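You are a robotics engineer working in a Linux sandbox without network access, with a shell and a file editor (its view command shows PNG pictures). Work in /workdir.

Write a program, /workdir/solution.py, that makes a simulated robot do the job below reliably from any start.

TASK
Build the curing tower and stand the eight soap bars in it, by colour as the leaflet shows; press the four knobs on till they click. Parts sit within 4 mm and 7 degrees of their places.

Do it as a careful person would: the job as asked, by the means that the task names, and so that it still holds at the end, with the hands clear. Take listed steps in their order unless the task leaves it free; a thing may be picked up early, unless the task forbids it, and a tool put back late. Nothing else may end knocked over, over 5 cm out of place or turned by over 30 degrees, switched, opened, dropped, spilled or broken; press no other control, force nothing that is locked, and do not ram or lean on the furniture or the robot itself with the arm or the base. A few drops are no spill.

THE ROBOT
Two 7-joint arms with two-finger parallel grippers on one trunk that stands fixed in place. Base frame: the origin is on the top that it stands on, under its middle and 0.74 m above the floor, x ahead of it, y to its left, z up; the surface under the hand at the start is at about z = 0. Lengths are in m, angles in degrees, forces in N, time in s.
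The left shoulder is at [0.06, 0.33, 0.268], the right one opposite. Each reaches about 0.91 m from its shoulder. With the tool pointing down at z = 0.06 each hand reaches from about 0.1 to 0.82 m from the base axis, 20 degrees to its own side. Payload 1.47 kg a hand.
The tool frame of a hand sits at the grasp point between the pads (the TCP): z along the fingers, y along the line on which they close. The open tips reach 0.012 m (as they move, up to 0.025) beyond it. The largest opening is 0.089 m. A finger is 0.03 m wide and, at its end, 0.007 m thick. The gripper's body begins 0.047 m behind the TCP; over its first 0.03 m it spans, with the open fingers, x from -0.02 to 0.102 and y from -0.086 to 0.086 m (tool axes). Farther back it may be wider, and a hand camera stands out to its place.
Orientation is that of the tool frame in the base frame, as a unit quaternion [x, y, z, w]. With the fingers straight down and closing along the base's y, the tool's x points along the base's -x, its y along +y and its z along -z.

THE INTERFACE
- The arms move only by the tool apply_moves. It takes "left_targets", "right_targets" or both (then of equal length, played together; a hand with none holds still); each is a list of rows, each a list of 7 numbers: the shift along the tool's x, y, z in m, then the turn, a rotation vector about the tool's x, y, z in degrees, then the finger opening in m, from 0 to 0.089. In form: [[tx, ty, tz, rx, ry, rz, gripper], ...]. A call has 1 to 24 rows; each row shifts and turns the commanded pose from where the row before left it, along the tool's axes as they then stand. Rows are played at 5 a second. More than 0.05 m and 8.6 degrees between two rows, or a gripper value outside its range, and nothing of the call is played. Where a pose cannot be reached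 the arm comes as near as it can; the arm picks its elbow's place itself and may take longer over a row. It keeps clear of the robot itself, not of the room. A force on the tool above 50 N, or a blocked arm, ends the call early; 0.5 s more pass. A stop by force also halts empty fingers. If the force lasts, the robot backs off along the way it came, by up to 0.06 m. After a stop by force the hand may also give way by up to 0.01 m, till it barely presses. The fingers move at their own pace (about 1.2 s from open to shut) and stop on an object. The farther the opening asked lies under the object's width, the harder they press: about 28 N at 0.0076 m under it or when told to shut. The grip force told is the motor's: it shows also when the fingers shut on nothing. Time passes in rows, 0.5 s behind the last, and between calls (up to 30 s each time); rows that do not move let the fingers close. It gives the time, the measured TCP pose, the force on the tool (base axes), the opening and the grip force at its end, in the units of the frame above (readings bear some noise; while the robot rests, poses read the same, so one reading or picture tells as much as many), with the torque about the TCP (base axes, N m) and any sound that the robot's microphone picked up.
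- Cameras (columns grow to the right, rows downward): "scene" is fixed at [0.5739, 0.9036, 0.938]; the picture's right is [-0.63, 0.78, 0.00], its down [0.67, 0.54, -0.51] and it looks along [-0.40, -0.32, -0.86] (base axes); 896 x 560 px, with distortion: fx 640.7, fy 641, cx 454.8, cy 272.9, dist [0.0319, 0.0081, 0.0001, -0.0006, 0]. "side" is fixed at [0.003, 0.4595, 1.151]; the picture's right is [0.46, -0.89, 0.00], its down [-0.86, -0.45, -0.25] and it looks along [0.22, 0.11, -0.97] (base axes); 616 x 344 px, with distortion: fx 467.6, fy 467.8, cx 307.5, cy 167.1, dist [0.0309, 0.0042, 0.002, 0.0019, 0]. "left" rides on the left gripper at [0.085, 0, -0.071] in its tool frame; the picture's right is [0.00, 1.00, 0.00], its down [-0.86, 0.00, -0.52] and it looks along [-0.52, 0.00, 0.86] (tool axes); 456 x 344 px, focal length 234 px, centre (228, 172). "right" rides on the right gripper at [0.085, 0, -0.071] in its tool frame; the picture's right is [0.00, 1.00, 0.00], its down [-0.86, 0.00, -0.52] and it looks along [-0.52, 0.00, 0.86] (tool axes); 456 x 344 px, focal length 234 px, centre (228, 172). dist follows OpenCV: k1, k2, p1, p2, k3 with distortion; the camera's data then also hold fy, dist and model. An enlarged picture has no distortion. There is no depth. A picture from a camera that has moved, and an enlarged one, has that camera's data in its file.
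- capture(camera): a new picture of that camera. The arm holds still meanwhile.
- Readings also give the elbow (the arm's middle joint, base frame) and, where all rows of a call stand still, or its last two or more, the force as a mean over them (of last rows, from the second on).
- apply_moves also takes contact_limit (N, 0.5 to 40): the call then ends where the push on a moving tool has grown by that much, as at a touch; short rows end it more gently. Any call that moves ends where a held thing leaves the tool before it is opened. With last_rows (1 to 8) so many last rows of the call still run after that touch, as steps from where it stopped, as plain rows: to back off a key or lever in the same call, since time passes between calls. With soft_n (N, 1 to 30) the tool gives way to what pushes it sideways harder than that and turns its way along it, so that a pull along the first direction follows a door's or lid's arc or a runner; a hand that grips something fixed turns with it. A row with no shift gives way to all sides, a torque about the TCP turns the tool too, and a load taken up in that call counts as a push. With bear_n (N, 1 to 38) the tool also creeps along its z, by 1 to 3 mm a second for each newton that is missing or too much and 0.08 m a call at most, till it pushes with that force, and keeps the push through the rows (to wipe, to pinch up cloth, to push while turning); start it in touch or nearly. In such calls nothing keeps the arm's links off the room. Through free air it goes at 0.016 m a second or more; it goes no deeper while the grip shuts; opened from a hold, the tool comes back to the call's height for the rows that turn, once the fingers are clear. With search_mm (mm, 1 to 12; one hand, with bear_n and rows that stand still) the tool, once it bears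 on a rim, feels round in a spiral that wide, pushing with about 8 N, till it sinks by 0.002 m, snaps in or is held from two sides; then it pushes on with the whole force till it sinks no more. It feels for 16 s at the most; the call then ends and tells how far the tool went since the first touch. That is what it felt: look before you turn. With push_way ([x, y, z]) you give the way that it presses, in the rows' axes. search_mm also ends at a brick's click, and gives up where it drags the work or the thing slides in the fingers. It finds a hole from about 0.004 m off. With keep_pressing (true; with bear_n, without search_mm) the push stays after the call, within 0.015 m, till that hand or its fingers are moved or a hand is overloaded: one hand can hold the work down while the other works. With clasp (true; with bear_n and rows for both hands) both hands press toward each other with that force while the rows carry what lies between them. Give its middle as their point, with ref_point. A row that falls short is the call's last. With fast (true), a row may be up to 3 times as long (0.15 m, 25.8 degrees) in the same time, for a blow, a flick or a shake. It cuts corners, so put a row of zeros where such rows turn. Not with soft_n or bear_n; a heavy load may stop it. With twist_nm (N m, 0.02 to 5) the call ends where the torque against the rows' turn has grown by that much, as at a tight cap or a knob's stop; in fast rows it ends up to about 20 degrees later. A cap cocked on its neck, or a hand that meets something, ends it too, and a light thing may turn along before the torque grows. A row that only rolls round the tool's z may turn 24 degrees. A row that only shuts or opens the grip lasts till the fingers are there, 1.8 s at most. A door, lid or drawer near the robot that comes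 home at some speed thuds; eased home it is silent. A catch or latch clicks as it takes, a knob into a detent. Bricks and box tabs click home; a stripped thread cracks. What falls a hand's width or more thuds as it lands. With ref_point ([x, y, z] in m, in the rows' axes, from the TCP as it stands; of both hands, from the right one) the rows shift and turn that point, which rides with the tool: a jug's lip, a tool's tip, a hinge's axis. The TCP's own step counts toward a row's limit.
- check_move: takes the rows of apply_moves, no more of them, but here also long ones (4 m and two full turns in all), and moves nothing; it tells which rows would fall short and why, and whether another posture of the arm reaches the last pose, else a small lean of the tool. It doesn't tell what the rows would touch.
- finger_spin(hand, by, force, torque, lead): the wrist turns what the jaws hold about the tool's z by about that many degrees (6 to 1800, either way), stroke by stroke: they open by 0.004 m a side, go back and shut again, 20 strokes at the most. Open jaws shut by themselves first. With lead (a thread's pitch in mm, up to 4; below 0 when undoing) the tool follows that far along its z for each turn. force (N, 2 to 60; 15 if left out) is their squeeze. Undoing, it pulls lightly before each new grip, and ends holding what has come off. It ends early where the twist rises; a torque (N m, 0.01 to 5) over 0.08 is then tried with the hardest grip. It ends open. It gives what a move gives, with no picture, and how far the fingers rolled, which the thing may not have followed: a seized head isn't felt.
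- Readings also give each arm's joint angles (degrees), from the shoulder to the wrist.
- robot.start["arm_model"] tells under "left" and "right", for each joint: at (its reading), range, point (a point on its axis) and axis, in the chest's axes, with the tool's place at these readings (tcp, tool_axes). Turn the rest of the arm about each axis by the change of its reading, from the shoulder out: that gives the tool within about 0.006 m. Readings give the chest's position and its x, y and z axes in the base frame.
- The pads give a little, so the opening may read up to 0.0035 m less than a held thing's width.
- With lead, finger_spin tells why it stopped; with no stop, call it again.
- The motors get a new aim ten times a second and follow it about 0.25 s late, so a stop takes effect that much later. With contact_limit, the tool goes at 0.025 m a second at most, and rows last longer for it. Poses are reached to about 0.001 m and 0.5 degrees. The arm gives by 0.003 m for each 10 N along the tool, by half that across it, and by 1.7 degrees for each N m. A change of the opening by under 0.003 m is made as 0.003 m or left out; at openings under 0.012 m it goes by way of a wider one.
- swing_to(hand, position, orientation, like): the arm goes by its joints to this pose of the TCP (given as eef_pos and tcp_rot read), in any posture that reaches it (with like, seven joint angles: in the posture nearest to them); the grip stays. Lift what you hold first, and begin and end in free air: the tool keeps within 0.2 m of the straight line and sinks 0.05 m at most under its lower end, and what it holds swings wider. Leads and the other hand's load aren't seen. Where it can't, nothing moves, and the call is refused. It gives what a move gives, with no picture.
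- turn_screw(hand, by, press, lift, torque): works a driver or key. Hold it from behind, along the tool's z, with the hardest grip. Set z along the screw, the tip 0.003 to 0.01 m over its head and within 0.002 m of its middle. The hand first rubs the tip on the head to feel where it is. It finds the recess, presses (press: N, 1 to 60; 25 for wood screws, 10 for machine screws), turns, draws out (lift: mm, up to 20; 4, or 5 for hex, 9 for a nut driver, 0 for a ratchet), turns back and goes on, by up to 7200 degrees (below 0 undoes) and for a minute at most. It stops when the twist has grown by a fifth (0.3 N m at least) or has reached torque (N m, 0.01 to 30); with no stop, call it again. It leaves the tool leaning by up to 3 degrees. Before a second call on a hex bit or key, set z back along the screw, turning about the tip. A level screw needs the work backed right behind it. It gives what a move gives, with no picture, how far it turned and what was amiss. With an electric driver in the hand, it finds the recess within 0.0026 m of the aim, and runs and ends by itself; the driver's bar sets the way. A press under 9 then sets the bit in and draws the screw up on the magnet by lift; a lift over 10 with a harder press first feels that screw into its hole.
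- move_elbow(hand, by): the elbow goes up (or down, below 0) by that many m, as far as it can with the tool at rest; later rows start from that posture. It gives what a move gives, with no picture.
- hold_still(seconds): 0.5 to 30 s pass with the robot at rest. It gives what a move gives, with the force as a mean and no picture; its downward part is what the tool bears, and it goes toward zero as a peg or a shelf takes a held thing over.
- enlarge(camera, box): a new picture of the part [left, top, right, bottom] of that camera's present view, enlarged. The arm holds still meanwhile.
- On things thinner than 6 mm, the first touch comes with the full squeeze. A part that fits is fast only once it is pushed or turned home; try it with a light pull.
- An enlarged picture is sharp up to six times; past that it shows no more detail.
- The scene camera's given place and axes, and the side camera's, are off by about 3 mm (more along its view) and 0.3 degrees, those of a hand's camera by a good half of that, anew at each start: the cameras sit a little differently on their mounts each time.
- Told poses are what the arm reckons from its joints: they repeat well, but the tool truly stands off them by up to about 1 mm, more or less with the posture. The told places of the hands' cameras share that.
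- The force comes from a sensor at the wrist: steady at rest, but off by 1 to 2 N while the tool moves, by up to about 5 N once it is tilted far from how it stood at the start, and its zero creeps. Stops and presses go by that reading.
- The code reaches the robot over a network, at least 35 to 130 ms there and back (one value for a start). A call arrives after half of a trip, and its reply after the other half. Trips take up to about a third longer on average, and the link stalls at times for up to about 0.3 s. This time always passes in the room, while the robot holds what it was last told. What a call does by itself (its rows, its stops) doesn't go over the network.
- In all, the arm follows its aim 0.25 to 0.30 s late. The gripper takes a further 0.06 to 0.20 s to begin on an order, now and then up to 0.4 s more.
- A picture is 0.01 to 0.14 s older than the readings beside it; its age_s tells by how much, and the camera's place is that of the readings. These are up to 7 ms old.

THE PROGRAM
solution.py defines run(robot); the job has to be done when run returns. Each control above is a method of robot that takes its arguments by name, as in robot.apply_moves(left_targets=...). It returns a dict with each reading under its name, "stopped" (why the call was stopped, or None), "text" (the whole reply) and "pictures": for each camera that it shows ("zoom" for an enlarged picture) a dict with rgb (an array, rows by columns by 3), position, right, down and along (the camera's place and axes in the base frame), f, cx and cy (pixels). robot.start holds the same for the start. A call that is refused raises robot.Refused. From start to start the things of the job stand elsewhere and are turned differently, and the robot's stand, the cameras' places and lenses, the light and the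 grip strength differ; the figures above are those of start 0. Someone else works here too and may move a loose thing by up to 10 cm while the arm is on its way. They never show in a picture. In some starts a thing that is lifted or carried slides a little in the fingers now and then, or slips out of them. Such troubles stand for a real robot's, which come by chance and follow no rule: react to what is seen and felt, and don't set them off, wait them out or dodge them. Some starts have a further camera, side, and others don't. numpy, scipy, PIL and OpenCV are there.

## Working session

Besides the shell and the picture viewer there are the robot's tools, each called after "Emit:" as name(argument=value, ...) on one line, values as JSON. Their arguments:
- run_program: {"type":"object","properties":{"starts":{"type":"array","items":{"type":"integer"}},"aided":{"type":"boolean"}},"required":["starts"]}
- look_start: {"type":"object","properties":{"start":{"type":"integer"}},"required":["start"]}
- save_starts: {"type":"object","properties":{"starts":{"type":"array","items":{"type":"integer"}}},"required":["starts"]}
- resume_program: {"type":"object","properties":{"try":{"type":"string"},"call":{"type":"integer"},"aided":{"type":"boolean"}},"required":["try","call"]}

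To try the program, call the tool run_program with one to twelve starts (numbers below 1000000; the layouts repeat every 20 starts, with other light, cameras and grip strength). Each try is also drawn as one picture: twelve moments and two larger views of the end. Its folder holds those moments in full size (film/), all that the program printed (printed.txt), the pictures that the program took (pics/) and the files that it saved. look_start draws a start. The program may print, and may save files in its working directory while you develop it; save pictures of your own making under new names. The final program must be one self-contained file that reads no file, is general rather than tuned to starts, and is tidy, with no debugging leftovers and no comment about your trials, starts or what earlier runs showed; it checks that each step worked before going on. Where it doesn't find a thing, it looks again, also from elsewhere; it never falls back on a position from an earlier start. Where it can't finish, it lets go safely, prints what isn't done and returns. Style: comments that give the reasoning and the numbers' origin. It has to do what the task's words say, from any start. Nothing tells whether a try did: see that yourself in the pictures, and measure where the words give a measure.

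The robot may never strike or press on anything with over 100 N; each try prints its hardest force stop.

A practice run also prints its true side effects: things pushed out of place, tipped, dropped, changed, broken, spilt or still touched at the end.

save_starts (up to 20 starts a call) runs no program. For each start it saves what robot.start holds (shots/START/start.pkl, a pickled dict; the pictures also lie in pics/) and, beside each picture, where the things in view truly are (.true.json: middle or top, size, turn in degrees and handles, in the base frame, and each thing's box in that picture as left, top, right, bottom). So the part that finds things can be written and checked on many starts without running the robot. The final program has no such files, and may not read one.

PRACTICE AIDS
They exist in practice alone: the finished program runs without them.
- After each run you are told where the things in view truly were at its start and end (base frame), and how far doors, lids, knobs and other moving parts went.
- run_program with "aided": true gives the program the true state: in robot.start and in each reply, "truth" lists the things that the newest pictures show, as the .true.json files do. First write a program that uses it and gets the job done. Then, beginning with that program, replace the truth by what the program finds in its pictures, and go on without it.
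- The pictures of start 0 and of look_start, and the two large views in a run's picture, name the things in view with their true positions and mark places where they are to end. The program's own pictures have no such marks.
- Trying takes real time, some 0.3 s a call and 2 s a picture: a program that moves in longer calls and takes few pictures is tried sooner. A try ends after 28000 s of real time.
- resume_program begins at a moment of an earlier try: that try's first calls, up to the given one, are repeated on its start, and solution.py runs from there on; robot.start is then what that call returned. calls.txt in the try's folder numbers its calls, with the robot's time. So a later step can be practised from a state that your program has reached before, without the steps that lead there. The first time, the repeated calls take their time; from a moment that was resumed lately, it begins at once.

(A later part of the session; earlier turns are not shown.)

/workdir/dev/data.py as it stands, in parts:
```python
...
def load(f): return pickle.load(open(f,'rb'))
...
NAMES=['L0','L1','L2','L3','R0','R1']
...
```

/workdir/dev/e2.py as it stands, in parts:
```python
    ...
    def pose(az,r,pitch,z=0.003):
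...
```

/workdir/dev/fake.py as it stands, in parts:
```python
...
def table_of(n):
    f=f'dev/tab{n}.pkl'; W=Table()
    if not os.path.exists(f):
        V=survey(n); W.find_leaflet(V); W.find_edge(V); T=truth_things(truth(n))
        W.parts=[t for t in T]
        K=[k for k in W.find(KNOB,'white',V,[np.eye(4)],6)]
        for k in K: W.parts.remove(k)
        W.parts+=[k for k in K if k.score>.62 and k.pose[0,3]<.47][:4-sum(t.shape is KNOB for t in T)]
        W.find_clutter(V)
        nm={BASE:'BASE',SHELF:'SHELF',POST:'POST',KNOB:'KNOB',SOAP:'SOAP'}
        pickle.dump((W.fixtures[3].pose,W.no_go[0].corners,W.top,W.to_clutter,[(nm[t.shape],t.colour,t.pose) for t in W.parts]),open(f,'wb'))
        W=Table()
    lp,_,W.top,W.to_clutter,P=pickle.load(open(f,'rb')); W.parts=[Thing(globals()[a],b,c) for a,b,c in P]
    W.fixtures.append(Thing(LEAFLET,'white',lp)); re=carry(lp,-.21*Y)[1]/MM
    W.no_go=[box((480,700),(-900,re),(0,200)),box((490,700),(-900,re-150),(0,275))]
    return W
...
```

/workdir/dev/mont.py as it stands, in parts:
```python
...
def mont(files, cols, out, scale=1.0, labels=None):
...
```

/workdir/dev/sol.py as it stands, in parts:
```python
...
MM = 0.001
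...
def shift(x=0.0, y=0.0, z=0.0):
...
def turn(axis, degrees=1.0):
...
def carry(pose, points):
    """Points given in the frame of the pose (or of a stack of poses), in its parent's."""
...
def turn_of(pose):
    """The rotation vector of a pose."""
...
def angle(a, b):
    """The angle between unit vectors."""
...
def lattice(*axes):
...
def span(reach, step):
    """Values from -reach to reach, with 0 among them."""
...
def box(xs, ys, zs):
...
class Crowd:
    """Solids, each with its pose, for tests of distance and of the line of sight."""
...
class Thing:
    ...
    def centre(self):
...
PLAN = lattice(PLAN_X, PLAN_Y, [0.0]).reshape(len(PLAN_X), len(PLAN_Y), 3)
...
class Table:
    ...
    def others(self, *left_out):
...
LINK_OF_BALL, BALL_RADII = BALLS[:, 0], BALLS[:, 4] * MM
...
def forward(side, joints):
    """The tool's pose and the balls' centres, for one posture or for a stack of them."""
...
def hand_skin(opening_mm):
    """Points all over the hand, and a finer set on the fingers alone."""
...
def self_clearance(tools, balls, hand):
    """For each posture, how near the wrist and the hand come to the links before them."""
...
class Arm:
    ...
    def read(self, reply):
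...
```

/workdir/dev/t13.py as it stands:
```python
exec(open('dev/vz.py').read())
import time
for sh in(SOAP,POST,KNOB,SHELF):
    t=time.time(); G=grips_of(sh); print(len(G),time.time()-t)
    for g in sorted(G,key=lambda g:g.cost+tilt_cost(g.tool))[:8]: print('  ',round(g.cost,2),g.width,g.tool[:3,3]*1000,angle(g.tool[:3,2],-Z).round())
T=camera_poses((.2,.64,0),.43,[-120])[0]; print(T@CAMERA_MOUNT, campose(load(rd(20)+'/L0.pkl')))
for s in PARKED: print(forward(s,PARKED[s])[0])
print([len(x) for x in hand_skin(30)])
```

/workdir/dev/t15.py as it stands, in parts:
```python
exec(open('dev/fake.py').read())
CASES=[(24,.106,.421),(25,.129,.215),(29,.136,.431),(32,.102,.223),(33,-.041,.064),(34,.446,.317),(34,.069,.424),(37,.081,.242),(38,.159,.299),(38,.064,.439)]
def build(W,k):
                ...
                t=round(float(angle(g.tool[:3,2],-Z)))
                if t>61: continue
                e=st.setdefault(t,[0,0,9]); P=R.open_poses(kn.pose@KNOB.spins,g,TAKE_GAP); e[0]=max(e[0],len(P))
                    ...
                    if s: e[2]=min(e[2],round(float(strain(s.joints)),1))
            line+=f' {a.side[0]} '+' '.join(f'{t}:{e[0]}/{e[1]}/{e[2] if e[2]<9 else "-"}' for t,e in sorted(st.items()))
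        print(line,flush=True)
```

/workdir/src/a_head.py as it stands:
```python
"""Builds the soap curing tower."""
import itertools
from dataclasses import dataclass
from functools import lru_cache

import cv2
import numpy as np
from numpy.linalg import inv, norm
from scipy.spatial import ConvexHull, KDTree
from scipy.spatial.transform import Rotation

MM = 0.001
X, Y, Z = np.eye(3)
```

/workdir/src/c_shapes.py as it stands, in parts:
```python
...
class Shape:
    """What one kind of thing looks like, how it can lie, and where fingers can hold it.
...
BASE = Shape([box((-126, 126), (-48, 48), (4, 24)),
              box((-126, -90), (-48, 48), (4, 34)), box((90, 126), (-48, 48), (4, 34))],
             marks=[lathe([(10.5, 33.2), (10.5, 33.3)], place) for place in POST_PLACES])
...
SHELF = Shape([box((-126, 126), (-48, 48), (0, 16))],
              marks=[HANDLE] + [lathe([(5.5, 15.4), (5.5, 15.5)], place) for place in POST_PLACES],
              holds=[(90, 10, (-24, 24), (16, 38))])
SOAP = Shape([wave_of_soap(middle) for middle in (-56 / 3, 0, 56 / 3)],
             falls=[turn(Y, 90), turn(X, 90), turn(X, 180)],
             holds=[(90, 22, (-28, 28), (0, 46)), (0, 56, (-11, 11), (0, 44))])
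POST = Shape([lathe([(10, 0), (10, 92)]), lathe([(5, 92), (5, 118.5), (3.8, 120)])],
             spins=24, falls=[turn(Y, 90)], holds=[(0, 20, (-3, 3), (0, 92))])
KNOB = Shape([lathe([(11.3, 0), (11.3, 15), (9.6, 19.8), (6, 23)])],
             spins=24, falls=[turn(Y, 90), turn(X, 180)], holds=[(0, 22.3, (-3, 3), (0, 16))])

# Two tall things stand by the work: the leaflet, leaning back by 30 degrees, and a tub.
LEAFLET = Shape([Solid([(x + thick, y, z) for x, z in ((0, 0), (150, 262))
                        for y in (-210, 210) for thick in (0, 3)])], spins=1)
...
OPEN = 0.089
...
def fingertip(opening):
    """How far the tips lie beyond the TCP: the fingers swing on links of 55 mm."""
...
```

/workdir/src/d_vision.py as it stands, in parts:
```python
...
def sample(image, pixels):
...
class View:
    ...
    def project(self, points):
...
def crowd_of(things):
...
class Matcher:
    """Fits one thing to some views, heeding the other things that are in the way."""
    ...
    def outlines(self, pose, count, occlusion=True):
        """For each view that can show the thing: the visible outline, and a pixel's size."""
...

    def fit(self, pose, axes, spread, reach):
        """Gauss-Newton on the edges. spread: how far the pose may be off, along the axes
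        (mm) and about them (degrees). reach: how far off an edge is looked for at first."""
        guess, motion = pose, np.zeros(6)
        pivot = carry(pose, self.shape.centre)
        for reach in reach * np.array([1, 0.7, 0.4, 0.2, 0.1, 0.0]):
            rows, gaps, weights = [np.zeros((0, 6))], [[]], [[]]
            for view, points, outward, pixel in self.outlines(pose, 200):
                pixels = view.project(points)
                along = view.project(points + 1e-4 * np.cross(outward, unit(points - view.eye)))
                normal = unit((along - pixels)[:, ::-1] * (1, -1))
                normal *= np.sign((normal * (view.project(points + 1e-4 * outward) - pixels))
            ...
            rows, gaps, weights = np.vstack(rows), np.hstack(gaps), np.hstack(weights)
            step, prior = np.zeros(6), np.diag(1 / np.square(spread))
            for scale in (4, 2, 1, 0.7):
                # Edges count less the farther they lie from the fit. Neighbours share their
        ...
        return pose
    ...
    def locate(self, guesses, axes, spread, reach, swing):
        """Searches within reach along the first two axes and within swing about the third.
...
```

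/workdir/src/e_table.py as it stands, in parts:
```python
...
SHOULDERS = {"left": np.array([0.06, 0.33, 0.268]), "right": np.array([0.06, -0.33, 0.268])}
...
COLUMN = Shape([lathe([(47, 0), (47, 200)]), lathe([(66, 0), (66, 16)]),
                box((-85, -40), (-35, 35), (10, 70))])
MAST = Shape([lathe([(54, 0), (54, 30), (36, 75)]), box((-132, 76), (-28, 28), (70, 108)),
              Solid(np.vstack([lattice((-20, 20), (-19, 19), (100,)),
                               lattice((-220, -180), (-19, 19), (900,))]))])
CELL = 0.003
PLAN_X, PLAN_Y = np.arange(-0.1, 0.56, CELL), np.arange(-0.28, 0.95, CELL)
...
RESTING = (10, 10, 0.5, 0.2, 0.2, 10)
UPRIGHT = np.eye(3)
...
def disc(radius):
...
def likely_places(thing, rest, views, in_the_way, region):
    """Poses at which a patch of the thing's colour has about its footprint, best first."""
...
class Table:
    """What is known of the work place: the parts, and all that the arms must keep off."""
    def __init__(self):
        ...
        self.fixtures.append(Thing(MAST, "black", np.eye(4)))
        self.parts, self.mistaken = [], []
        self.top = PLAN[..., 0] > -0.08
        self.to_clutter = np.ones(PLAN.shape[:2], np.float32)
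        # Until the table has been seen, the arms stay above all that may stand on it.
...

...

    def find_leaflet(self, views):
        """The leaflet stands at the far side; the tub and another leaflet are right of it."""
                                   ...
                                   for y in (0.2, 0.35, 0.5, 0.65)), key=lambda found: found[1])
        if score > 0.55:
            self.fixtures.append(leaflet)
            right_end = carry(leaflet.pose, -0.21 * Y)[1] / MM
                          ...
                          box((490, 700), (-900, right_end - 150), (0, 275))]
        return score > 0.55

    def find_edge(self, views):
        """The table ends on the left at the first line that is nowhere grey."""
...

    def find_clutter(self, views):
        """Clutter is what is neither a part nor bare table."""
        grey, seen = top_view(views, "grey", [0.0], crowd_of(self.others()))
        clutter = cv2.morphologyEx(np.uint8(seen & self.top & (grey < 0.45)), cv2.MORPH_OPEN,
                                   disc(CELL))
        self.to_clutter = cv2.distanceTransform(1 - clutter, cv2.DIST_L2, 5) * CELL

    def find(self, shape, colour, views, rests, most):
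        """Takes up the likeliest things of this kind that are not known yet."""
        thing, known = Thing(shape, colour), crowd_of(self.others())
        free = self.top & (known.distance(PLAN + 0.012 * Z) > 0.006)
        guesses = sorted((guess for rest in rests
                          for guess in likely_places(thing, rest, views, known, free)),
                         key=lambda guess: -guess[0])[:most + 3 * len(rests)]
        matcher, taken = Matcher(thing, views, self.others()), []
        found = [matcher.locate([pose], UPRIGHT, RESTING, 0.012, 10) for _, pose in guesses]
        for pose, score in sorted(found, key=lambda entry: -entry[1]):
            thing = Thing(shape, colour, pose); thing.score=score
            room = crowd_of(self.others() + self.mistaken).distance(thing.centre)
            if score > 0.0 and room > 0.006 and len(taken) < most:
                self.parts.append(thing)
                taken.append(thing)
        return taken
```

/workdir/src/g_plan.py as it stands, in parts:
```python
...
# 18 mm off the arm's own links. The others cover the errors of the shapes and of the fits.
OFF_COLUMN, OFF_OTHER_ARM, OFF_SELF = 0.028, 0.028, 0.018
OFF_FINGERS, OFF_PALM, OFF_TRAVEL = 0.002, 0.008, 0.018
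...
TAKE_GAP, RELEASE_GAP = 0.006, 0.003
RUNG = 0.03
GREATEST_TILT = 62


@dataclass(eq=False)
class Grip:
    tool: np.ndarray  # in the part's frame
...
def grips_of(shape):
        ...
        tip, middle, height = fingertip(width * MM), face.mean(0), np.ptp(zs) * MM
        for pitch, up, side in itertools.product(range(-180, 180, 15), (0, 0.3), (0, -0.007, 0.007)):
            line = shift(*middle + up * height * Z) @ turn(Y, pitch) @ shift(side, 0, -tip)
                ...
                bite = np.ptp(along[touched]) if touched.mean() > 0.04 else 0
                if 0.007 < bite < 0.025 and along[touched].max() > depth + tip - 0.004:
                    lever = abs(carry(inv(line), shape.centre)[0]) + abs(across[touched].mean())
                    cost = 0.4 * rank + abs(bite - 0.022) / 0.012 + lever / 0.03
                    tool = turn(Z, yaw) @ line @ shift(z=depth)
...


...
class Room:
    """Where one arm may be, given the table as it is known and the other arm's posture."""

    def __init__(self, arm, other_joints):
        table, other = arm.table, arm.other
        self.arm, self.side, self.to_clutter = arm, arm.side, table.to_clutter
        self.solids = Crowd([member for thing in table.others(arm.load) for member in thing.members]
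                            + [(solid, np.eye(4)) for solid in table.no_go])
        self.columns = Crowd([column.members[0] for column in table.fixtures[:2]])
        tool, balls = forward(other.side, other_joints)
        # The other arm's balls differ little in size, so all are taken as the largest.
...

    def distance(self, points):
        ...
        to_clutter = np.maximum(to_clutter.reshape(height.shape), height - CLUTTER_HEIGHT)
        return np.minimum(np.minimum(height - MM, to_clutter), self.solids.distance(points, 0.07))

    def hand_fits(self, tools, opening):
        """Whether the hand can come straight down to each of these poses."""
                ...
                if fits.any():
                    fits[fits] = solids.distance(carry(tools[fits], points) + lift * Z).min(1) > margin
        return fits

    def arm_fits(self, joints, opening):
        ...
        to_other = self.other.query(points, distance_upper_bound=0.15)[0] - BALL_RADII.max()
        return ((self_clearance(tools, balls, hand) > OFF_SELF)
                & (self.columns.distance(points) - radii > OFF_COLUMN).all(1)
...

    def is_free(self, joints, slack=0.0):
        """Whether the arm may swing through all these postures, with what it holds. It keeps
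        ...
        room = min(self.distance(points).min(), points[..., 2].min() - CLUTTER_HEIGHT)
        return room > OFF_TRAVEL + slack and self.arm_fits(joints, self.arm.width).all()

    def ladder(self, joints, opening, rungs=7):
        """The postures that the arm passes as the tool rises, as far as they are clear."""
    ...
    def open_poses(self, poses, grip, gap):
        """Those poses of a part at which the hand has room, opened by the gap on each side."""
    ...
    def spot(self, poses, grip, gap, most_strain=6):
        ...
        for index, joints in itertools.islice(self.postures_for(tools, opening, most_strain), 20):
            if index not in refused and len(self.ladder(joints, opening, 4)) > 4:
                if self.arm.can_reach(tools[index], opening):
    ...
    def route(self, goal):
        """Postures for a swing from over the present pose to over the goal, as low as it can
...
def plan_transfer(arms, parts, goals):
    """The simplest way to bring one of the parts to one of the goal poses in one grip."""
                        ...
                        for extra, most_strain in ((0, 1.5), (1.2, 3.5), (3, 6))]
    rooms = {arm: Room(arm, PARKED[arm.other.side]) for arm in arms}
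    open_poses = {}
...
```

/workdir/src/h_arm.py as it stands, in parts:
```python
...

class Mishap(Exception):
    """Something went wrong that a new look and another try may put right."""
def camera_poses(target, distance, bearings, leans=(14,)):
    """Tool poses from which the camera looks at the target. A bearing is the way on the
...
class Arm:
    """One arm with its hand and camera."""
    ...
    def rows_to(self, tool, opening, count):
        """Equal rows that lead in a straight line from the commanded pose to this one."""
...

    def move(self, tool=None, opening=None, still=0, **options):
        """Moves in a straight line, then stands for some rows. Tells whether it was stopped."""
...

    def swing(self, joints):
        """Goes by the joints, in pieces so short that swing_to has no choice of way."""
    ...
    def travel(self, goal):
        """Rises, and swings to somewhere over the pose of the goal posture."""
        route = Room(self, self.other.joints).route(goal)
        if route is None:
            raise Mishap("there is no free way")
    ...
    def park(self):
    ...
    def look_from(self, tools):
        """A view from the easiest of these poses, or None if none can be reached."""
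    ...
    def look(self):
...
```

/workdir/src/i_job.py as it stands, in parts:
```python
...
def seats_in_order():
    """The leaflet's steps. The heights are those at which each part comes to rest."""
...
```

```bash
cd /workdir; cat > dev/t17.py <<'E'
exec(open('dev/t15.py').read().split("if __name__")[0])
def plan_im(W,c,half=.2,S=900):
    N=int(2*half*S); im=np.full((N,N,3),200,np.uint8); f=lambda p:(np.stack([-(p[...,1]-c[1]),-(p[...,0]-c[0])],-1)*S+N/2).astype(np.int32)
    for p in PLAN[W.to_clutter==0]: cv2.circle(im,tuple(f(p).tolist()),2,(90,90,90),-1)
    col=dict(wood=(90,170,220),brown=(30,50,90),white=(255,255,255),black=(0,0,0),purple=(160,40,120),green=(40,140,40),pink=(180,120,240),yellow=(0,220,230))
    for t in sorted(W.others(),key=lambda t:t.centre[2]):
        for so,P in t.members: h=cv2.convexHull(f(carry(P,so.corners))); cv2.fillConvexPoly(im,h,col[t.colour]); cv2.polylines(im,[h],True,(0,0,0))
    for so in W.no_go: cv2.polylines(im,[cv2.convexHull(f(so.corners))],True,(0,0,255))
    return im
if __name__=='__main__':
    ims=[];lab=[]
    for n,x,y in [(24,.106,.421),(34,.069,.424),(37,.081,.242),(38,.159,.299)]:
        for k in(0,9):
            W=table_of(n); build(W,k); ims.append(plan_im(W,(x,y))); lab.append(f'{n} {k}')
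    mont(ims,4,'dev/o.png',1,lab)
E
python3 dev/t17.py
```

```text
(no output)
```

View /workdir/dev/o.png

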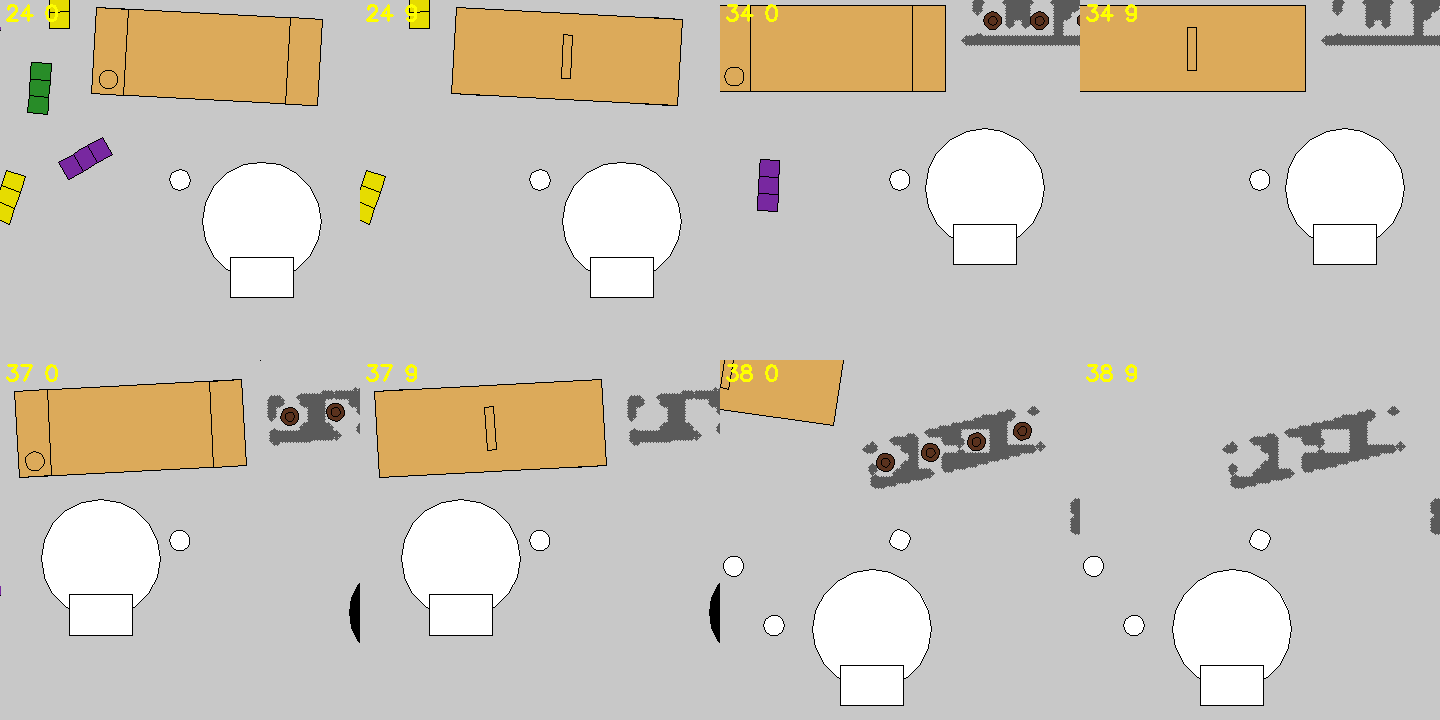

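```bash
cd /workdir; python3 - <<'E'
s=open('src/g_plan.py').read()
s=s.replace("""        for pitch, up, side in itertools.product(range(-180, 180, 15), (0, 0.3), (0, -0.007, 0.007)):""",
"""        for pitch, up, side in itertools.product(np.arange(-180, 180, 7.5 if shape.round else 15),
                                                 (0, 0.3), span(0.008, 0.004 if shape.round else 0.008)):""")
s=s.replace("if 0.007 < bite < 0.025 and","if min(0.3 * height, 0.008) < bite < 0.025 and")
s=s.replace("cost = 0.4 * rank + abs(bite - 0.022) / 0.012 + lever / 0.03","cost = 0.4 * rank + 1.5 * abs(np.log(bite / 0.022)) + lever / 0.03")
s=s.replace("np.minimum(height - MM, to_clutter)","np.minimum(height, to_clutter)")
open('src/g_plan.py','w').write(s)
s=open('src/c_shapes.py').read()
s=s.replace('''# Two tall things stand by the work: the leaflet, leaning back by 30 degrees, and a tub.
''','''# The posts come standing in a rack, 6 mm above the table. The leaflet leans back by 30 degrees.
RACK = Shape([box((-108, 108), (-26, 26), (0, 23))])
IN_RACK = shift(z=0.006)
''')
open('src/c_shapes.py','w').write(s)
s=open('src/e_table.py').read()
s=s.replace('''    def find_clutter(self, views):''','''    def find_rack(self):
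        """The rack lies along the posts, if they all stand in one row."""
        feet = np.array([part.pose[:2, 3] for part in self.parts if part.shape is POST])
        if len(feet) == 4:
            _, spread, axes = np.linalg.svd(feet - feet.mean(0))
            if spread[0] < 0.13 and spread[1] < 0.01:
                yaw = np.degrees(np.arctan2(axes[0, 1], axes[0, 0]))
                self.fixtures.append(Thing(RACK, "wood", shift(*feet.mean(0)) @ turn(Z, yaw)))

    def find_clutter(self, views):''')
open('src/e_table.py','w').write(s)
s=open('dev/fake.py').read()
s=s.replace("        W.find_clutter(V)","        W.find_rack(); W.find_clutter(V)").replace("    W.no_go=[box((480","    W.find_rack(); W.no_go=[box((480")
open('dev/fake.py','w').write(s)
E
rm dev/tab*.pkl; ./build.sh; python3 dev/t13.py | grep -v '^ \|^\[' ; sed -i 's/if t>61: continue/if t>61 or t<14: continue/; s/{t}:{e\[0\]}\/{e\[1\]}\/{e\[2\] if e\[2\]<9 else "-"}/{t}:{e[0]}\/{e[2] if e[2]<9 else "-"}/' dev/t15.py; python3 dev/t15.py | sed 's/ [0-9]*:0\/-//g; s/clutter [0-9.]*//'
```

```text
1502 0.7441418170928955
1242 1.3856549263000488
2625 0.9143881797790527
1207 0.3481431007385254
24 0.106,0.421 built0  l 15:6/2.6 23:7/1.9 30:3/0.9 38:1/1.3 45:8/1.5 52:2/1.2 r 15:6/- 23:7/- 30:3/- 38:1/- 45:8/- 52:2/-
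24 0.106,0.421 built9  l 15:4/2.6 23:4/1.9 30:4/0.7 38:3/0.4 45:4/1.5 52:5/1.1 60:4/0.9 r 15:4/- 23:4/- 30:4/- 38:3/- 45:4/- 52:5/- 60:4/-
25 0.129,0.215 built0  l 15:11/1.8 23:11/1.1 30:12/1.0 38:12/1.1 45:13/1.2 52:10/1.0 60:5/1.1 r 15:11/0.2 23:11/0.2 30:12/0.2 38:12/0.1 45:13/0.1 52:10/0.3 60:5/2.6
25 0.129,0.215 built9  l 23:1/2.2 30:2/1.7 38:2/1.1 45:2/1.3 52:2/1.4 60:3/1.1 r 23:1/0.2 30:2/0.3 38:2/0.5 45:2/0.6 52:2/1.1 60:3/2.6
29 0.136,0.431 built0  l 15:10/1.9 23:10/1.5 30:12/1.1 38:12/1.1 45:12/1.3 52:8/0.9 60:2/1.2 r 15:10/- 23:10/- 30:12/- 38:12/- 45:12/- 52:8/- 60:2/-
29 0.136,0.431 built9  l 23:1/1.5 30:1/1.5 38:1/1.1 45:1/1.4 52:2/1.4 60:3/1.2 r 23:1/- 30:1/- 38:1/- 45:1/- 52:2/- 60:3/-
32 0.102,0.223 built0  l 15:8/2.3 23:9/1.7 30:7/1.2 38:11/1.2 45:11/1.5 52:8/1.3 60:4/1.1 r 15:8/0.3 23:9/0.2 30:7/0.3 38:11/0.1 45:11/0.1 52:8/0.8 60:4/2.8
32 0.102,0.223 built9  l 15:1/3.1 23:2/1.7 30:3/1.7 38:4/1.2 45:4/1.4 52:4/1.3 60:3/1.1 r 15:1/0.2 23:2/0.2 30:3/0.4 38:4/0.1 45:4/0.4 52:4/2.4 60:3/2.8
33 -0.041,0.064 built0  l 15:3/0.8 23:4/0.7 30:3/0.8 38:3/0.9 45:3/0.7 52:4/1.0 60:4/1.0 r 15:3/0.9 23:4/0.1 30:3/0.4 38:3/0.6 45:3/0.9 52:4/0.6 60:4/0.6
33 -0.041,0.064 built9  l 15:3/0.8 23:4/0.7 30:3/0.8 38:3/0.9 45:3/0.7 52:4/1.0 60:4/1.0 r 15:3/0.9 23:4/0.1 30:3/0.4 38:3/0.6 45:3/0.9 52:4/0.6 60:4/0.6
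34 0.446,0.317 built0  l 15:4/0.2 23:6/0.5 30:6/0.6 38:2/1.0 45:7/0.4 52:7/0.2 60:7/0.2 r 15:4/0.2 23:6/0.1 30:6/0.2 38:2/0.2 45:7/0.2 52:7/0.3 60:7/-
34 0.446,0.317 built9  l 15:4/0.2 23:6/0.5 30:6/0.6 38:4/1.0 45:7/0.3 52:7/0.2 60:7/0.2 r 15:4/0.2 23:6/0.1 30:6/0.2 38:4/0.2 45:7/0.2 52:7/0.3 60:7/0.2
34 0.069,0.424 built0  l 15:2/2.6 23:4/1.9 30:1/0.8 38:1/0.5 45:2/1.5 52:1/1.0 r 15:2/- 23:4/- 30:1/- 38:1/- 45:2/- 52:1/-
34 0.069,0.424 built9  l 15:2/2.6 23:5/1.9 30:3/0.8 38:3/0.5 45:2/1.5 52:2/1.1 60:2/0.8 r 15:2/- 23:5/- 30:3/- 38:3/- 45:2/- 52:2/- 60:2/-
37 0.081,0.242 built0  l 23:5/1.9 30:3/0.8 38:1/0.5 52:1/- 60:1/- r 23:5/0.2 30:3/0.3 38:1/0.3 52:1/- 60:1/-
37 0.081,0.242 built9  l 23:2/2.0 30:1/0.8 r 23:2/0.3 30:1/0.3
38 0.159,0.299 built0  l 15:1/2.8 23:1/2.0 30:2/1.6 38:1/1.2 45:1/1.4 52:1/1.5 60:1/0.9 r 15:1/- 23:1/- 30:2/- 38:1/- 45:1/- 52:1/- 60:1/-
38 0.159,0.299 built9  l 15:6/2.6 23:8/1.8 30:9/1.6 38:5/1.2 45:10/1.4 52:10/1.2 60:3/0.9 r 15:6/- 23:8/- 30:9/- 38:5/- 45:10/- 52:10/- 60:3/-
38 0.064,0.439 built0  l 15:7/2.5 23:9/1.7 30:7/1.6 38:6/1.2 45:11/1.5 52:8/1.0 60:3/0.8 r 15:7/- 23:9/- 30:7/- 38:6/- 45:11/- 52:8/- 60:3/-
38 0.064,0.439 built9  l r
```

```bash
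cd /workdir; python3 - <<'E'
s=open('src/d_vision.py').read()
s=s.replace('''        pivot = carry(pose, self.shape.centre)
        for reach in''','''        pivot, prior = carry(pose, self.shape.centre), np.diag(1 / np.square(spread))
        if self.shape.round:
            # A turn about its own axis does not show, and is left as it is.
            prior[3:, 3:] += 100 * np.outer(axes @ pose[:3, 2], axes @ pose[:3, 2])
        for reach in''')
s=s.replace("            step, prior = np.zeros(6), np.diag(1 / np.square(spread))\n","            step = np.zeros(6)\n")
s=s.replace('''    def fit(self, pose''','''    def share_in_view(self, pose):
        """How much of the outline the pictures could show, at best."""
        shares = [sample(view.valid, view.project(points)).sum() / len(whole)
                  for (view, points, *_), (_, whole, *_)
                  in zip(self.outlines(pose, 100), self.outlines(pose, 100, occlusion=False))]
        return max(shares, default=0)

    def fit(self, pose''')
open('src/d_vision.py','w').write(s)

s=open('src/e_table.py').read()
s=s.replace('''        self.parts, self.mistaken = [], []
''','''        self.parts, self.mistaken, self.rack = [], [], None
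        self.lost_at = SHOULDERS["left"]
''')
s=s.replace('''                self.fixtures.append(Thing(RACK, "wood", shift(*feet.mean(0)) @ turn(Z, yaw)))
''','''                self.rack = Thing(RACK, "wood", shift(*feet.mean(0)) @ turn(Z, yaw))
                self.fixtures.append(self.rack)
''')
s=s.replace("        if len(feet) == 4:","        if len(feet) == 4 and not self.rack:")
s=s.replace('''    def find_leaflet(self''','''    def obstacles(self, *left_out):
        return Crowd([member for thing in self.others(*left_out) for member in thing.members]
                     + [(solid, np.eye(4)) for solid in self.no_go])

    def lose(self, part):
        self.parts.remove(part)
        self.lost_at = part.centre

    def find_leaflet(self''')
s=s.replace("self.to_clutter = np.ones(PLAN.shape[:2], np.float32)","self.to_clutter = np.zeros(PLAN.shape[:2], np.float32)")
s=s.replace('''        clutter = cv2.morphologyEx(np.uint8(seen & self.top & (grey < 0.45)), cv2.MORPH_OPEN,
                                   disc(CELL))
''','''        clutter = seen & self.top & (grey < 0.45) & (self.to_clutter == 0)
        clutter = cv2.morphologyEx(np.uint8(clutter), cv2.MORPH_OPEN, disc(CELL))
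''')
s=s.replace('''        if score > 0.55:
            self.fixtures.append(leaflet)''','''        self.no_go = self.no_go[1:]
        if score > 0.55:
            self.fixtures.append(leaflet)''').replace("        return score > 0.55\n","")
a=s.index('    def find(self, shape')
s=s[:a]+'''    def find(self, shape, colour, views, rests, most):
        """Takes up the likeliest things of this kind that are not known yet."""
        thing, known, guesses = Thing(shape, colour), crowd_of(self.others()), []
        bare = self.top & (self.obstacles().distance(PLAN + 0.012 * Z) > 0.01)
        for rest in rests:
            region = bare
            if rest is IN_RACK and self.rack:
                region = crowd_of([self.rack]).distance(PLAN + 0.012 * Z) < 0
            guesses += likely_places(thing, rest, views, known, region)
        guesses.sort(key=lambda guess: -guess[0])
        matcher = Matcher(thing, views, self.others())
        found = [matcher.locate([pose], UPRIGHT, RESTING, 0.012, 10)
                 for _, pose in guesses[:most + 3 * len(rests)]]
        for pose, score in sorted(found, key=lambda entry: -entry[1]):
            thing = Thing(shape, colour, pose)
            is_new = (crowd_of(self.parts).distance(thing.centre) > 0.006
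                      and all(norm(thing.centre - place) > 0.01 for place in self.mistaken))
            if most and is_new and score > (0.6 if shape is KNOB else 0.44):
                print(f"found {colour} {thing.centre.round(3)} up {pose[2, 2]:.1f} score {score:.2f}") #DEBUG
                self.parts.append(thing)
                most -= 1

    def free_places(self):
        """A few places with much bare table round them, at the left arm's ease."""
        room = np.minimum(self.obstacles().distance(PLAN + 0.012 * Z), self.to_clutter)
        room = np.minimum(room, PLAN_Y[self.top.any(0)].max() - PLAN[..., 1])
        worth = room - 0.3 * abs(norm((PLAN - SHOULDERS["left"])[..., :2], axis=2) - 0.3)
        worth[(PLAN[..., 0] < 0.03) | (room < 0.05)] = -1
        for _ in range(3):
            if worth.max() > -1:
                place = PLAN[np.unravel_index(worth.argmax(), worth.shape)]
                worth[norm(PLAN - place, axis=2) < 0.1] = -1
                yield place
'''
open('src/e_table.py','w').write(s)

s=open('src/g_plan.py').read()
s=s.replace('''    def __init__(self, arm, other_joints):
        table, other = arm.table, arm.other
        self.arm, self.side, self.to_clutter = arm, arm.side, table.to_clutter
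        self.solids = Crowd([member for thing in table.others(arm.load) for member in thing.members]
                            + [(solid, np.eye(4)) for solid in table.no_go])
''','''    def __init__(self, arm, other_joints=None, care=1.0):
        """care is the share of the margins that is kept. The other arm is parked, if not given."""
        table, other = arm.table, arm.other
        self.arm, self.side, self.care, self.to_clutter = arm, arm.side, care, table.to_clutter
        self.solids = table.obstacles(arm.load)
''').replace("tool, balls = forward(other.side, other_joints)","tool, balls = forward(other.side, PARKED[other.side] if other_joints is None else other_joints)")
s=s.replace("+ lift * Z).min(1) > margin","+ lift * Z).min(1) > margin * self.care")
a=s.index("        return ((self_clearance"); b=s.index("    def is_free")
s=s[:a]+'''        return np.min([
            self_clearance(tools, balls, hand) / OFF_SELF,
            (self.columns.distance(points) - radii).min(1) / OFF_COLUMN,
            (to_other - radii).min(1) / OFF_OTHER_ARM,
            (self.distance(points[:, :outer.sum()]) - BALL_RADII[outer]).min(1) / OFF_TRAVEL], 0) > self.care

'''+s[b:]
s=s.replace("0.028, 0.028, 0.018","0.028, 0.022, 0.018")
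s=s.replace("room > OFF_TRAVEL + slack","room > OFF_TRAVEL * self.care + slack")
s=s.replace("Room(arm, PARKED[arm.other.side])","Room(arm)")
s=s.replace("GREATEST_TILT = 62\n",'''GREATEST_TILT = 62
# Out of the way, high over each end of the table.
PARKED = {"left": np.array([-87.0, -15, 0, 113, 0, 82, 0]),
          "right": np.array([-45.0, -15, 0, 113, 0, 82, 0])}
''')
s=s.replace('''            if index not in refused and len(self.ladder(joints, opening, 4)) > 4:''','''            if index not in refused and len(self.ladder(joints, opening, 4)) > 4:''')
open('src/g_plan.py','w').write(s)

s=open('src/h_arm.py').read()
a=s.index('DOWN = '); b=s.index('class Mishap')
s=s[:a]+s[b:]
a=s.index('    def move(self'); b=s.index('    def swing')
s=s[:a]+'''    def play(self, tool, still=0, row=0.02, **options):
        """Goes in a straight line, then stands for some rows. Tells why it stopped, if it did."""
        change = inv(self.aim) @ tool
        count = int(max(norm(change[:3, 3]) / row, norm(turn_of(change)) / 6)) + 1
        rows = self.rows_to(tool, self.opening, count) + [[0] * 6 + [float(self.opening)]] * still
        reply = self.robot.apply_moves(**{f"{self.side}_targets": rows}, **options)
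        self.aim = tool
        self.read(reply)
        if reply["stopped"] or "bear_n" in options:
            self.aim = self.tool
        return reply["stopped"]

    def move(self, tool):
        """A move through free air."""
        stopped = self.play(tool)
        if stopped or norm((self.tool - tool)[:3, 3]) > 0.006:
            self.aim = self.tool
            raise Mishap(f"the arm did not get there: {stopped}")

    def rise(self, height):
        self.move(shift(z=height) @ self.aim)

    def feel(self, tool):
        """Goes slowly, until a light touch. Gives the height left to go. The force reading
        wavers by 2 N on the move, hence 5 N."""
        self.play(tool, contact_limit=5)
        return self.tool[2, 3] - tool[2, 3]

    def press(self, force, rows, **options):
        self.play(self.aim, still=rows, bear_n=force, push_way=(-self.aim[2, :3]).tolist(), **options)

    def open(self, opening):
        self.opening = opening
        self.play(self.aim, still=1)

'''+s[b:]
s=s.replace('''        route = Room(self, self.other.joints).route(goal)
        if route is None:''','''        route = (Room(self, self.other.joints).route(goal)
                 or Room(self, self.other.joints, care=0.4).route(goal))
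        if not route:''')
open('src/h_arm.py','w').write(s)
E
cat >> src/i_job.py <<'E'


# The first views: for each, the point in the middle and the way that runs down the picture.
SURVEY = {"right": [(0.12, 0.12, -150), (0.14, -0.08, -160)],
          "left": [(0.28, 0.42, -160), (0.28, 0.18, 155), (0.2, 0.64, -120), (0.03, 0.56, -75)]}
SEARCH = lattice((0.0, 0.19, 0.38), np.arange(-0.15, 0.85, 0.16), [0.0])
# The least score with which a close picture shows a part.
SHOWN = 0.35
TRIES = 8


def look_lift(part, grip):
    """How far the hand rises from a grip until the tips are well over the part."""
    tips = carry(part.pose @ grip.tool, hand_skin(round(grip.width / MM))[1])[:, 2].min()
    return max(carry(part.pose, part.shape.corners)[:, 2].max() + 0.025, 0.07) - tips


class Job:
    def __init__(self, robot):
        self.table = Table()
        self.arms = left, right = [Arm(robot, side, self.table) for side in ("left", "right")]
        left.other, right.other = right, left
        self.seats, self.first_views = seats_in_order(), []

    # ------------------------------------------------------------ knowing where things are
    def known(self, shape, colour):
        return [part for part in self.table.parts if (part.shape, part.colour) == (shape, colour)]

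    def loose(self, parts):
        fixed = [seat.part for seat in self.seats] + [arm.load for arm in self.arms]
        return [part for part in parts if part.shape is not BASE and part not in fixed]

    def missing(self):
        """How many parts of each kind are unaccounted for. The shelf is looked for before the
        base, as it is told from the base by its handle."""
        kinds = Counter([(SHELF, "wood"), (BASE, "wood")]
                        + [(seat.shape, seat.colour) for seat in self.seats if seat.shape is not SHELF])
        return kinds - Counter((part.shape, part.colour) for part in self.table.parts)

    def take_stock(self, views, fallen):
        for (shape, colour), count in self.missing().items():
            rests = shape.rests if fallen else shape.rests[:1]
            if shape is POST:
                rests = [IN_RACK] + (rests if fallen else [])
            self.table.find(shape, colour, views, rests, count)
        self.table.find_rack()
        self.table.find_clutter(self.first_views)

    def survey(self):
        for arm in reversed(self.arms):
            arm.other.rise(max(0.36 - arm.other.tool[2, 3], 0)) if arm.side == "right" else None
            arm.rise(max(0.36 - arm.tool[2, 3], 0))
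            for x, y, bearing in SURVEY[arm.side]:
                view = arm.look_from(camera_poses((x, y, 0), 0.43, bearing + span(10, 10)))
                self.first_views += [view] if view else []
            if arm.side == "right":
                arm.park()
        self.table.find_leaflet(self.first_views)
        self.table.find_edge(self.first_views)
        self.take_stock(self.first_views, fallen=False)
        self.hunt(lambda: not self.missing(), len(SEARCH))

    def hunt(self, is_done, most_looks):
        """Looks about, from where something was last lost outwards, until it has what it needs."""
        near, views = np.clip(self.table.lost_at, SEARCH.min(0), SEARCH.max(0)), []
        for target in [near, *sorted(SEARCH, key=lambda point: norm(point - near))][:most_looks]:
            if is_done():
                break
            for arm in self.arms:
                arm.other.park()
                arm.open(OPEN)
                bearings = np.arange(0, 360, 30) + arm.random.uniform(0, 30)
                view = arm.look_from(camera_poses(target, 0.33, bearings, (8, 25)))
                if view:
                    views = views[-2:] + [view]
                    self.review(view, target, 0.2)
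                    self.take_stock(views, fallen=True)
                    break
        return is_done()

    def review(self, view, middle, radius):
        """Brings the loose parts near a point up to date, and forgets those that are gone."""
        for part in self.loose(self.table.parts):
            matcher = Matcher(part, [view], self.table.others(part))
            if norm((part.centre - middle)[:2]) < radius and matcher.share_in_view(part.pose) > 0.5:
                pose, score = matcher.locate([part.pose], UPRIGHT, RESTING, 0.008, 8)
                print(f"  review {part.colour} {norm((part.centre - middle)[:2]):.2f} share {matcher.share_in_view(part.pose):.2f} score {score:.2f} moved {((pose - part.pose)[:2, 3] / MM).round(1)}") #DEBUG
                if score > SHOWN:
                    part.pose = pose
                else:
                    self.table.lose(part)

    def sight_load(self, arm, view):
        """Measures how the part sits in the hand. The pads fix it but for a slide and a turn
        in their plane."""
        part, axes = arm.load, arm.tool[:3, [2, 0, 1]].T
        part.pose = arm.tool @ inv(arm.grip.tool)
        matcher = Matcher(part, [view], self.table.others(part))
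        for reach, swing in ((0.005, 5), (0.025, 40)):
            pose, score = matcher.locate([part.pose], axes, (5, 5, 0.2, 0.2, 0.2, 5), reach, swing)
            print(f"  load score {score:.2f} shift {(axes @ (carry(pose, part.shape.centre) - part.centre) / MM).round(1)} turn {(axes @ turn_of(pose @ inv(part.pose))).round(1)}") #DEBUG
            if score > SHOWN:
                part.pose, arm.grip = pose, Grip(inv(pose) @ arm.tool, arm.grip.width)
                return

    def sight_tower(self, view):
        """Measures the tower's place, on the shelf once that is on, and else on the base."""
        base, = self.known(BASE, "wood")
        top = next((seat.part for seat in self.seats if seat.part and seat.shape is SHELF), base)
        for reach, swing in ((0.006, 3), (0.12, 40), (0.006, 3)):
            pose, score = Matcher(top, [view], self.table.others(top)).locate(
                [top.pose], UPRIGHT, (10, 10, 1, 0.1, 0.1, 5), reach, swing)
            print(f"  tower score {score:.2f} shift {((pose - top.pose)[:3, 3] / MM).round(1)} turn {turn_of(pose @ inv(top.pose))[2]:.2f}") #DEBUG
            if score > SHOWN:
                motion = pose @ inv(top.pose)
                for part in [base] + [seat.part for seat in self.seats if seat.part]:
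                    part.pose = motion @ part.pose
                if reach < 0.1:
                    return
        raise Mishap("the tower is not to be seen")

    def goals(self, seat):
        return self.known(BASE, "wood")[0].pose @ seat.place @ seat.shape.spins

    # ------------------------------------------------------------ handling
    def check_room(self, arm, tool, opening):
        if not Room(arm, care=0.3).hand_fits(tool[None], opening)[0]:
            raise Mishap("seen from close by, there is no room for the hand")

    def take(self, transfer):
        arm, part, grip = transfer.arm, transfer.part, transfer.grip
        print(f"  take {arm.side} at {part.centre.round(3)} width {grip.width} tool {(grip.tool[:3, 3] / MM).round()} tilt {angle((transfer.take.pose @ grip.tool)[:3, 2], -Z):.0f}") #DEBUG
        arm.other.park()
        arm.open(grip.width + 2 * TAKE_GAP)
        arm.travel(transfer.take.joints)
        part.pose = transfer.take.pose
        above = shift(z=look_lift(part, grip))
        arm.move(above @ part.pose @ grip.tool)
        self.review(arm.look(), part.centre, 0.12)
        if part not in self.table.parts:
            self.table.mistaken.append(part.centre)
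            raise Mishap("the part is not where it was seen")
        tool = part.pose @ grip.tool
        self.check_room(arm, tool, arm.opening)
        arm.move(above @ tool)
        if arm.feel(tool) > 0.003:
            raise Mishap("the fingers met something on the way down")
        arm.open(0)
        if abs(arm.width - grip.width) > 0.004:
            raise Mishap(f"the fingers shut to {arm.width / MM:.0f} mm")
        arm.load, arm.grip = part, grip
        arm.move(above @ tool)

    def carry_over(self, arm, choices):
        """Carries the held part to over the first of these sets of poses that it can be put
        in. Gives the pose chosen, or None."""
        room = Room(arm, care=0.8)
        for poses in choices:
            spot = room.spot(room.open_poses(poses, arm.grip, RELEASE_GAP), arm.grip, RELEASE_GAP)
            if spot:
                arm.travel(spot.joints)
                return spot.pose
        return None

    def let_go(self, arm):
        part, arm.load = arm.load, None
        arm.open(arm.grip.width + 2 * RELEASE_GAP)
        arm.rise(look_lift(part, arm.grip))

    def insert(self, arm, seat):
        """Puts the held part into its seat. Tells whether the grip allowed that."""
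        pose = self.carry_over(arm, [self.goals(seat)])
        if pose is None:
            return False
        base, part = self.known(BASE, "wood")[0], arm.load
        place = inv(base.pose) @ pose
        # One look from on high, and one from just over the seat, in which the camera's errors
        # are alike for the part and the tower.
        for _ in range(2):
            view = arm.look()
            self.sight_load(arm, view)
            self.sight_tower(view)
            tool = base.pose @ place @ arm.grip.tool
            self.check_room(arm, tool, arm.grip.width + 2 * RELEASE_GAP)
            arm.move(shift(z=arm.tool[2, 3] - tool[2, 3]) @ tool)
            arm.move(shift(z=seat.depth + 0.014) @ tool)
        # On the rim a part stands at least 5 mm high; a knob's catch holds it 2 mm high.
        arm.sounds, seated = [], tool[2, 3] + (0.0055 if seat.shape is KNOB else 0.003)
        arm.feel(shift(z=-0.005) @ tool)
        print(f"  touch at {((arm.tool - tool)[:3, 3] / MM).round(1)}") #DEBUG
        if arm.tool[2, 3] > seated:
            arm.press(6, 2, search_mm=5)
            print(f"  SEARCH to {((arm.tool - tool)[:3, 3] / MM).round(1)}") #DEBUG
        if arm.tool[2, 3] > seated:
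            arm.move(shift(z=seat.depth + 0.02) @ tool)
            raise Mishap("the part did not go in")
        self.let_go(arm)
        part.pose = base.pose @ place
        if seat.shape is KNOB:
            self.click_home(arm, part)
        else:
            self.check_seated(arm, part)
        seat.part = part
        return True

    def click_home(self, arm, knob):
        """Presses with the shut fingertips, as a knob slides in the grip at about the 13 N
        that its catch takes."""
        arm.open(0)
        corners = np.array([(x, 0, fingertip(0)) for x in (0, -0.013, 0.013)]) @ arm.aim[:3, :3].T
        tip = corners[(corners[:, 2] + (-0.001, 0, 0)).argmin()]
        tool = arm.aim.copy()
        tool[:3, 3] = carry(knob.pose, 0.023 * Z) - tip
        arm.move(shift(z=0.01) @ tool)
        arm.feel(shift(z=-0.005) @ tool)
        print(f"  knob top at {((arm.tool - tool)[:3, 3] / MM).round(1)}") #DEBUG
        for force in (20, 28, 36):
            if "snap" not in "".join(arm.sounds):
                arm.press(force, 8)
                print(f"  pressed {force} {((arm.tool - tool)[:3, 3] / MM).round(1)} {arm.sounds[-1]}") #DEBUG
        arm.move(shift(z=0.04) @ tool)
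        if "snap" not in "".join(arm.sounds):
            raise Mishap("the knob did not click")

    def check_seated(self, arm, part):
        matcher = Matcher(part, [arm.look()], self.table.others(part))
        pose, score = matcher.locate([part.pose], UPRIGHT, (3, 3, 1.5, 2, 2, 3), 0.005, 5)
        off = inv(part.pose) @ pose
        print(f"  seated score {score:.2f} off {((carry(off, part.shape.centre) - part.shape.centre) / MM).round(1)} {turn_of(off).round(1)}") #DEBUG
        if score < SHOWN:
            self.table.lose(part)
            raise Mishap("the part is not in its seat")
        if norm(carry(off, part.shape.centre) - part.shape.centre) > 0.004 or norm(turn_of(off)) > 7:
            part.pose = pose
            raise Mishap("the part sits askew")

    def resting_poses(self, part, least_upright=-2.0):
        """Sets of poses in which the part could be set down on bare table, upright first."""
        for rest in part.shape.rests:
            if rest[2, 2] > least_upright:
                yaws = [0] if part.shape.round and rest[2, 2] > 0.9 else range(0, 360, 30)
                for place in self.table.free_places():
                    yield np.vstack([shift(*place) @ turn(Z, yaw) @ rest @ part.shape.spins for yaw in yaws])

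    def set_down(self, arm, choices):
        pose = self.carry_over(arm, choices)
        if pose is None:
            raise Mishap("there is no way to set the part down")
        part = arm.load
        self.sight_load(arm, arm.look())
        arm.move(shift(z=0.02) @ pose @ arm.grip.tool)
        arm.feel(shift(z=-0.005) @ pose @ arm.grip.tool)
        self.let_go(arm)
        part.pose = pose
        self.review(arm.look(), part.centre, 0.12)

    def move_aside(self, part):
        """Sets a part on bare table, upright, or at least more upright than it is."""
        for poses in self.resting_poses(part, min(part.pose[2, 2] + 0.5, 0.9)):
            transfer = plan_transfer(self.arms, [part], poses)
            if transfer:
                self.take(transfer)
                self.set_down(transfer.arm, [poses])
                return True
        return False

    # ------------------------------------------------------------ the steps
    def free_knobs(self):
        """Moves aside those knobs that the hand could not get at once the tower stands."""
        base, = self.known(BASE, "wood")
        seat = next(seat for seat in self.seats if seat.shape is KNOB)
        for knob in self.loose(self.known(KNOB, "white")):
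            if crowd_of([base]).distance(knob.centre, 0.2) < 0.15 and knob in self.table.parts:
                self.table.fixtures.append(Thing(TOWER, "wood", base.pose))
                in_reach = plan_transfer(self.arms, [knob], shift(z=0.1) @ self.goals(seat))
                self.table.fixtures.pop()
                if not in_reach:
                    self.move_aside(knob)

    def fill(self, seat):
        """One try at a seat, from whatever state the last one left."""
        arm = next((arm for arm in self.arms if arm.load), None)
        if arm is None:
            def at_hand():
                return self.known(BASE, "wood") and self.loose(self.known(seat.shape, seat.colour))
            if not self.hunt(at_hand, len(SEARCH) + 1):
                self.table.mistaken = []
                raise Mishap("the part is not to be found")
            transfer = plan_transfer(self.arms, at_hand(), self.goals(seat))
            if not transfer:
                if not any(self.move_aside(part) for part in at_hand()):
                    raise Mishap("the hand cannot get at the part")
                return
            self.take(transfer)
            arm = transfer.arm
        if (arm.load.shape, arm.load.colour) != (seat.shape, seat.colour) or not self.insert(arm, seat):
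            self.set_down(arm, self.resting_poses(arm.load))

    def recover(self):
        """Frees an empty hand, and looks for what has gone astray."""
        for arm in self.arms:
            if not arm.load and arm.opening < arm.width + MM < 0.08:
                arm.open(arm.width + 2 * RELEASE_GAP)
        if not any(arm.load for arm in self.arms):
            self.hunt(lambda: not self.missing(), 5)

    def attempt(self, name, step):
        try:
            step()
        except Mishap as mishap:
            print(f"{name}: {mishap}")
            with suppress(Mishap):
                self.recover()

    def build(self):
        self.attempt("survey", self.survey)
        for before, seat in zip([None] + self.seats, self.seats):
            if seat.shape in (POST, SHELF) and seat.shape is not before.shape:
                self.attempt("knob", self.free_knobs)
            print(f"== {seat.name} {seat.place[:2, 3]}") #DEBUG
            for _ in range(TRIES):
                if not seat.part:
                    self.attempt(seat.name, lambda: self.fill(seat))
            if not seat.part:
                return

    def finish(self):
        for arm in self.arms:
            if arm.load:
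                with suppress(Mishap):
                    self.set_down(arm, self.resting_poses(arm.load))
            with suppress(Mishap):
                arm.park()
        not_done = [seat.name for seat in self.seats if not seat.part]
        print("Not done: " + ", ".join(not_done) if not_done else "The tower is complete.")


def run(robot):
    job = Job(robot)
    job.build()
    job.finish()
E
python3 - <<'E'
s=open('/workdir/src/a_head.py').read()
s=s.replace('from dataclasses','from collections import Counter\nfrom contextlib import suppress\nfrom dataclasses')
open('/workdir/src/a_head.py','w').write(s)
s=open('/workdir/src/c_shapes.py').read()
s=s.replace('# The posts come','TOWER = Shape([box((-126, 126), (-48, 48), (0, 143))])\n\n# The posts come')
open('/workdir/src/c_shapes.py','w').write(s)
E
cat > dev/dbg.py <<'E'
import pickle as _pk, time as _tm
_look=Arm.look; _n=[0]
def _lk(self):
    v=_look(self); _n[0]+=1
    nm={BASE:'BASE',SHELF:'SHELF',POST:'POST',KNOB:'KNOB',SOAP:'SOAP',RACK:'RACK',LEAFLET:'LEAFLET',COLUMN:'COLUMN',MAST:'MAST'}
    _pk.dump(dict(pic=self.pic,tool=self.tool,mount=self.mount,grey=self.grey,width=self.width,valid=v.valid>0,joints=self.joints,side=self.side,truth=self.truth,
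        parts=[(nm[t.shape],t.colour,t.pose,t is self.load) for t in self.table.others()]),open(f'v{_n[0]:03d}.pkl','wb'))
    print(f'  [v{_n[0]} t={self.time:.0f} cpu={_tm.process_time():.0f}]'); return v
Arm.look=_lk
_run=run
class _R:
    def __init__(s,r): s.r=r; s.start=r.start; s.Refused=r.Refused
    def __getattr__(s,k):
        def f(**kw):
            d=getattr(s.r,k)(**kw)
            if 'time_s' in d: Arm.time=d['time_s']
            if k=='capture': Arm.pic=d['pictures'][kw['camera']]; Arm.truth=d.get('truth')
            if d.get('heard'): print('    heard',d['heard'],k)
            if d.get('stopped') and 'contact_limit' not in kw and 'search_mm' not in kw: print('    stopped',k,d['stopped'])
            return d
        return f
def run(robot): _run(_R(robot))
E
./build.sh dev/dbg.py; cat > dev/t18.py <<'E'
exec(open('dev/vz.py').read())
for n in range(20,40,2):
    r=[]
    for names in(NAMES,['L0','L1','L2','R0','R1']):
        W=Table(); W.find_leaflet(survey(n,names)); r.append(W.fixtures[-1].pose)
    print(n,(r[1]-r[0])[:2,3]*1000,turn_of(r[1]@inv(r[0]))[2].round(1),end='; ')
E
python3 dev/t18.py
```

```text
20 [0.11 0.05] -0.1; 22 [-0.03 -0.59] 0.1; 24 [ 0.07 -0.86] -0.0; 26 [0.25 0.36] 0.1; 28 [-1.02  0.69] -0.3; 30 [ 0.16 -0.19] 0.0; 32 [ 0.18 -0.49] 0.1; 34 [2.38 1.09] -1.4; 36 [ 0.08 -0.88] -0.0; 38 [1.16 0.72] -0.3; 
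```

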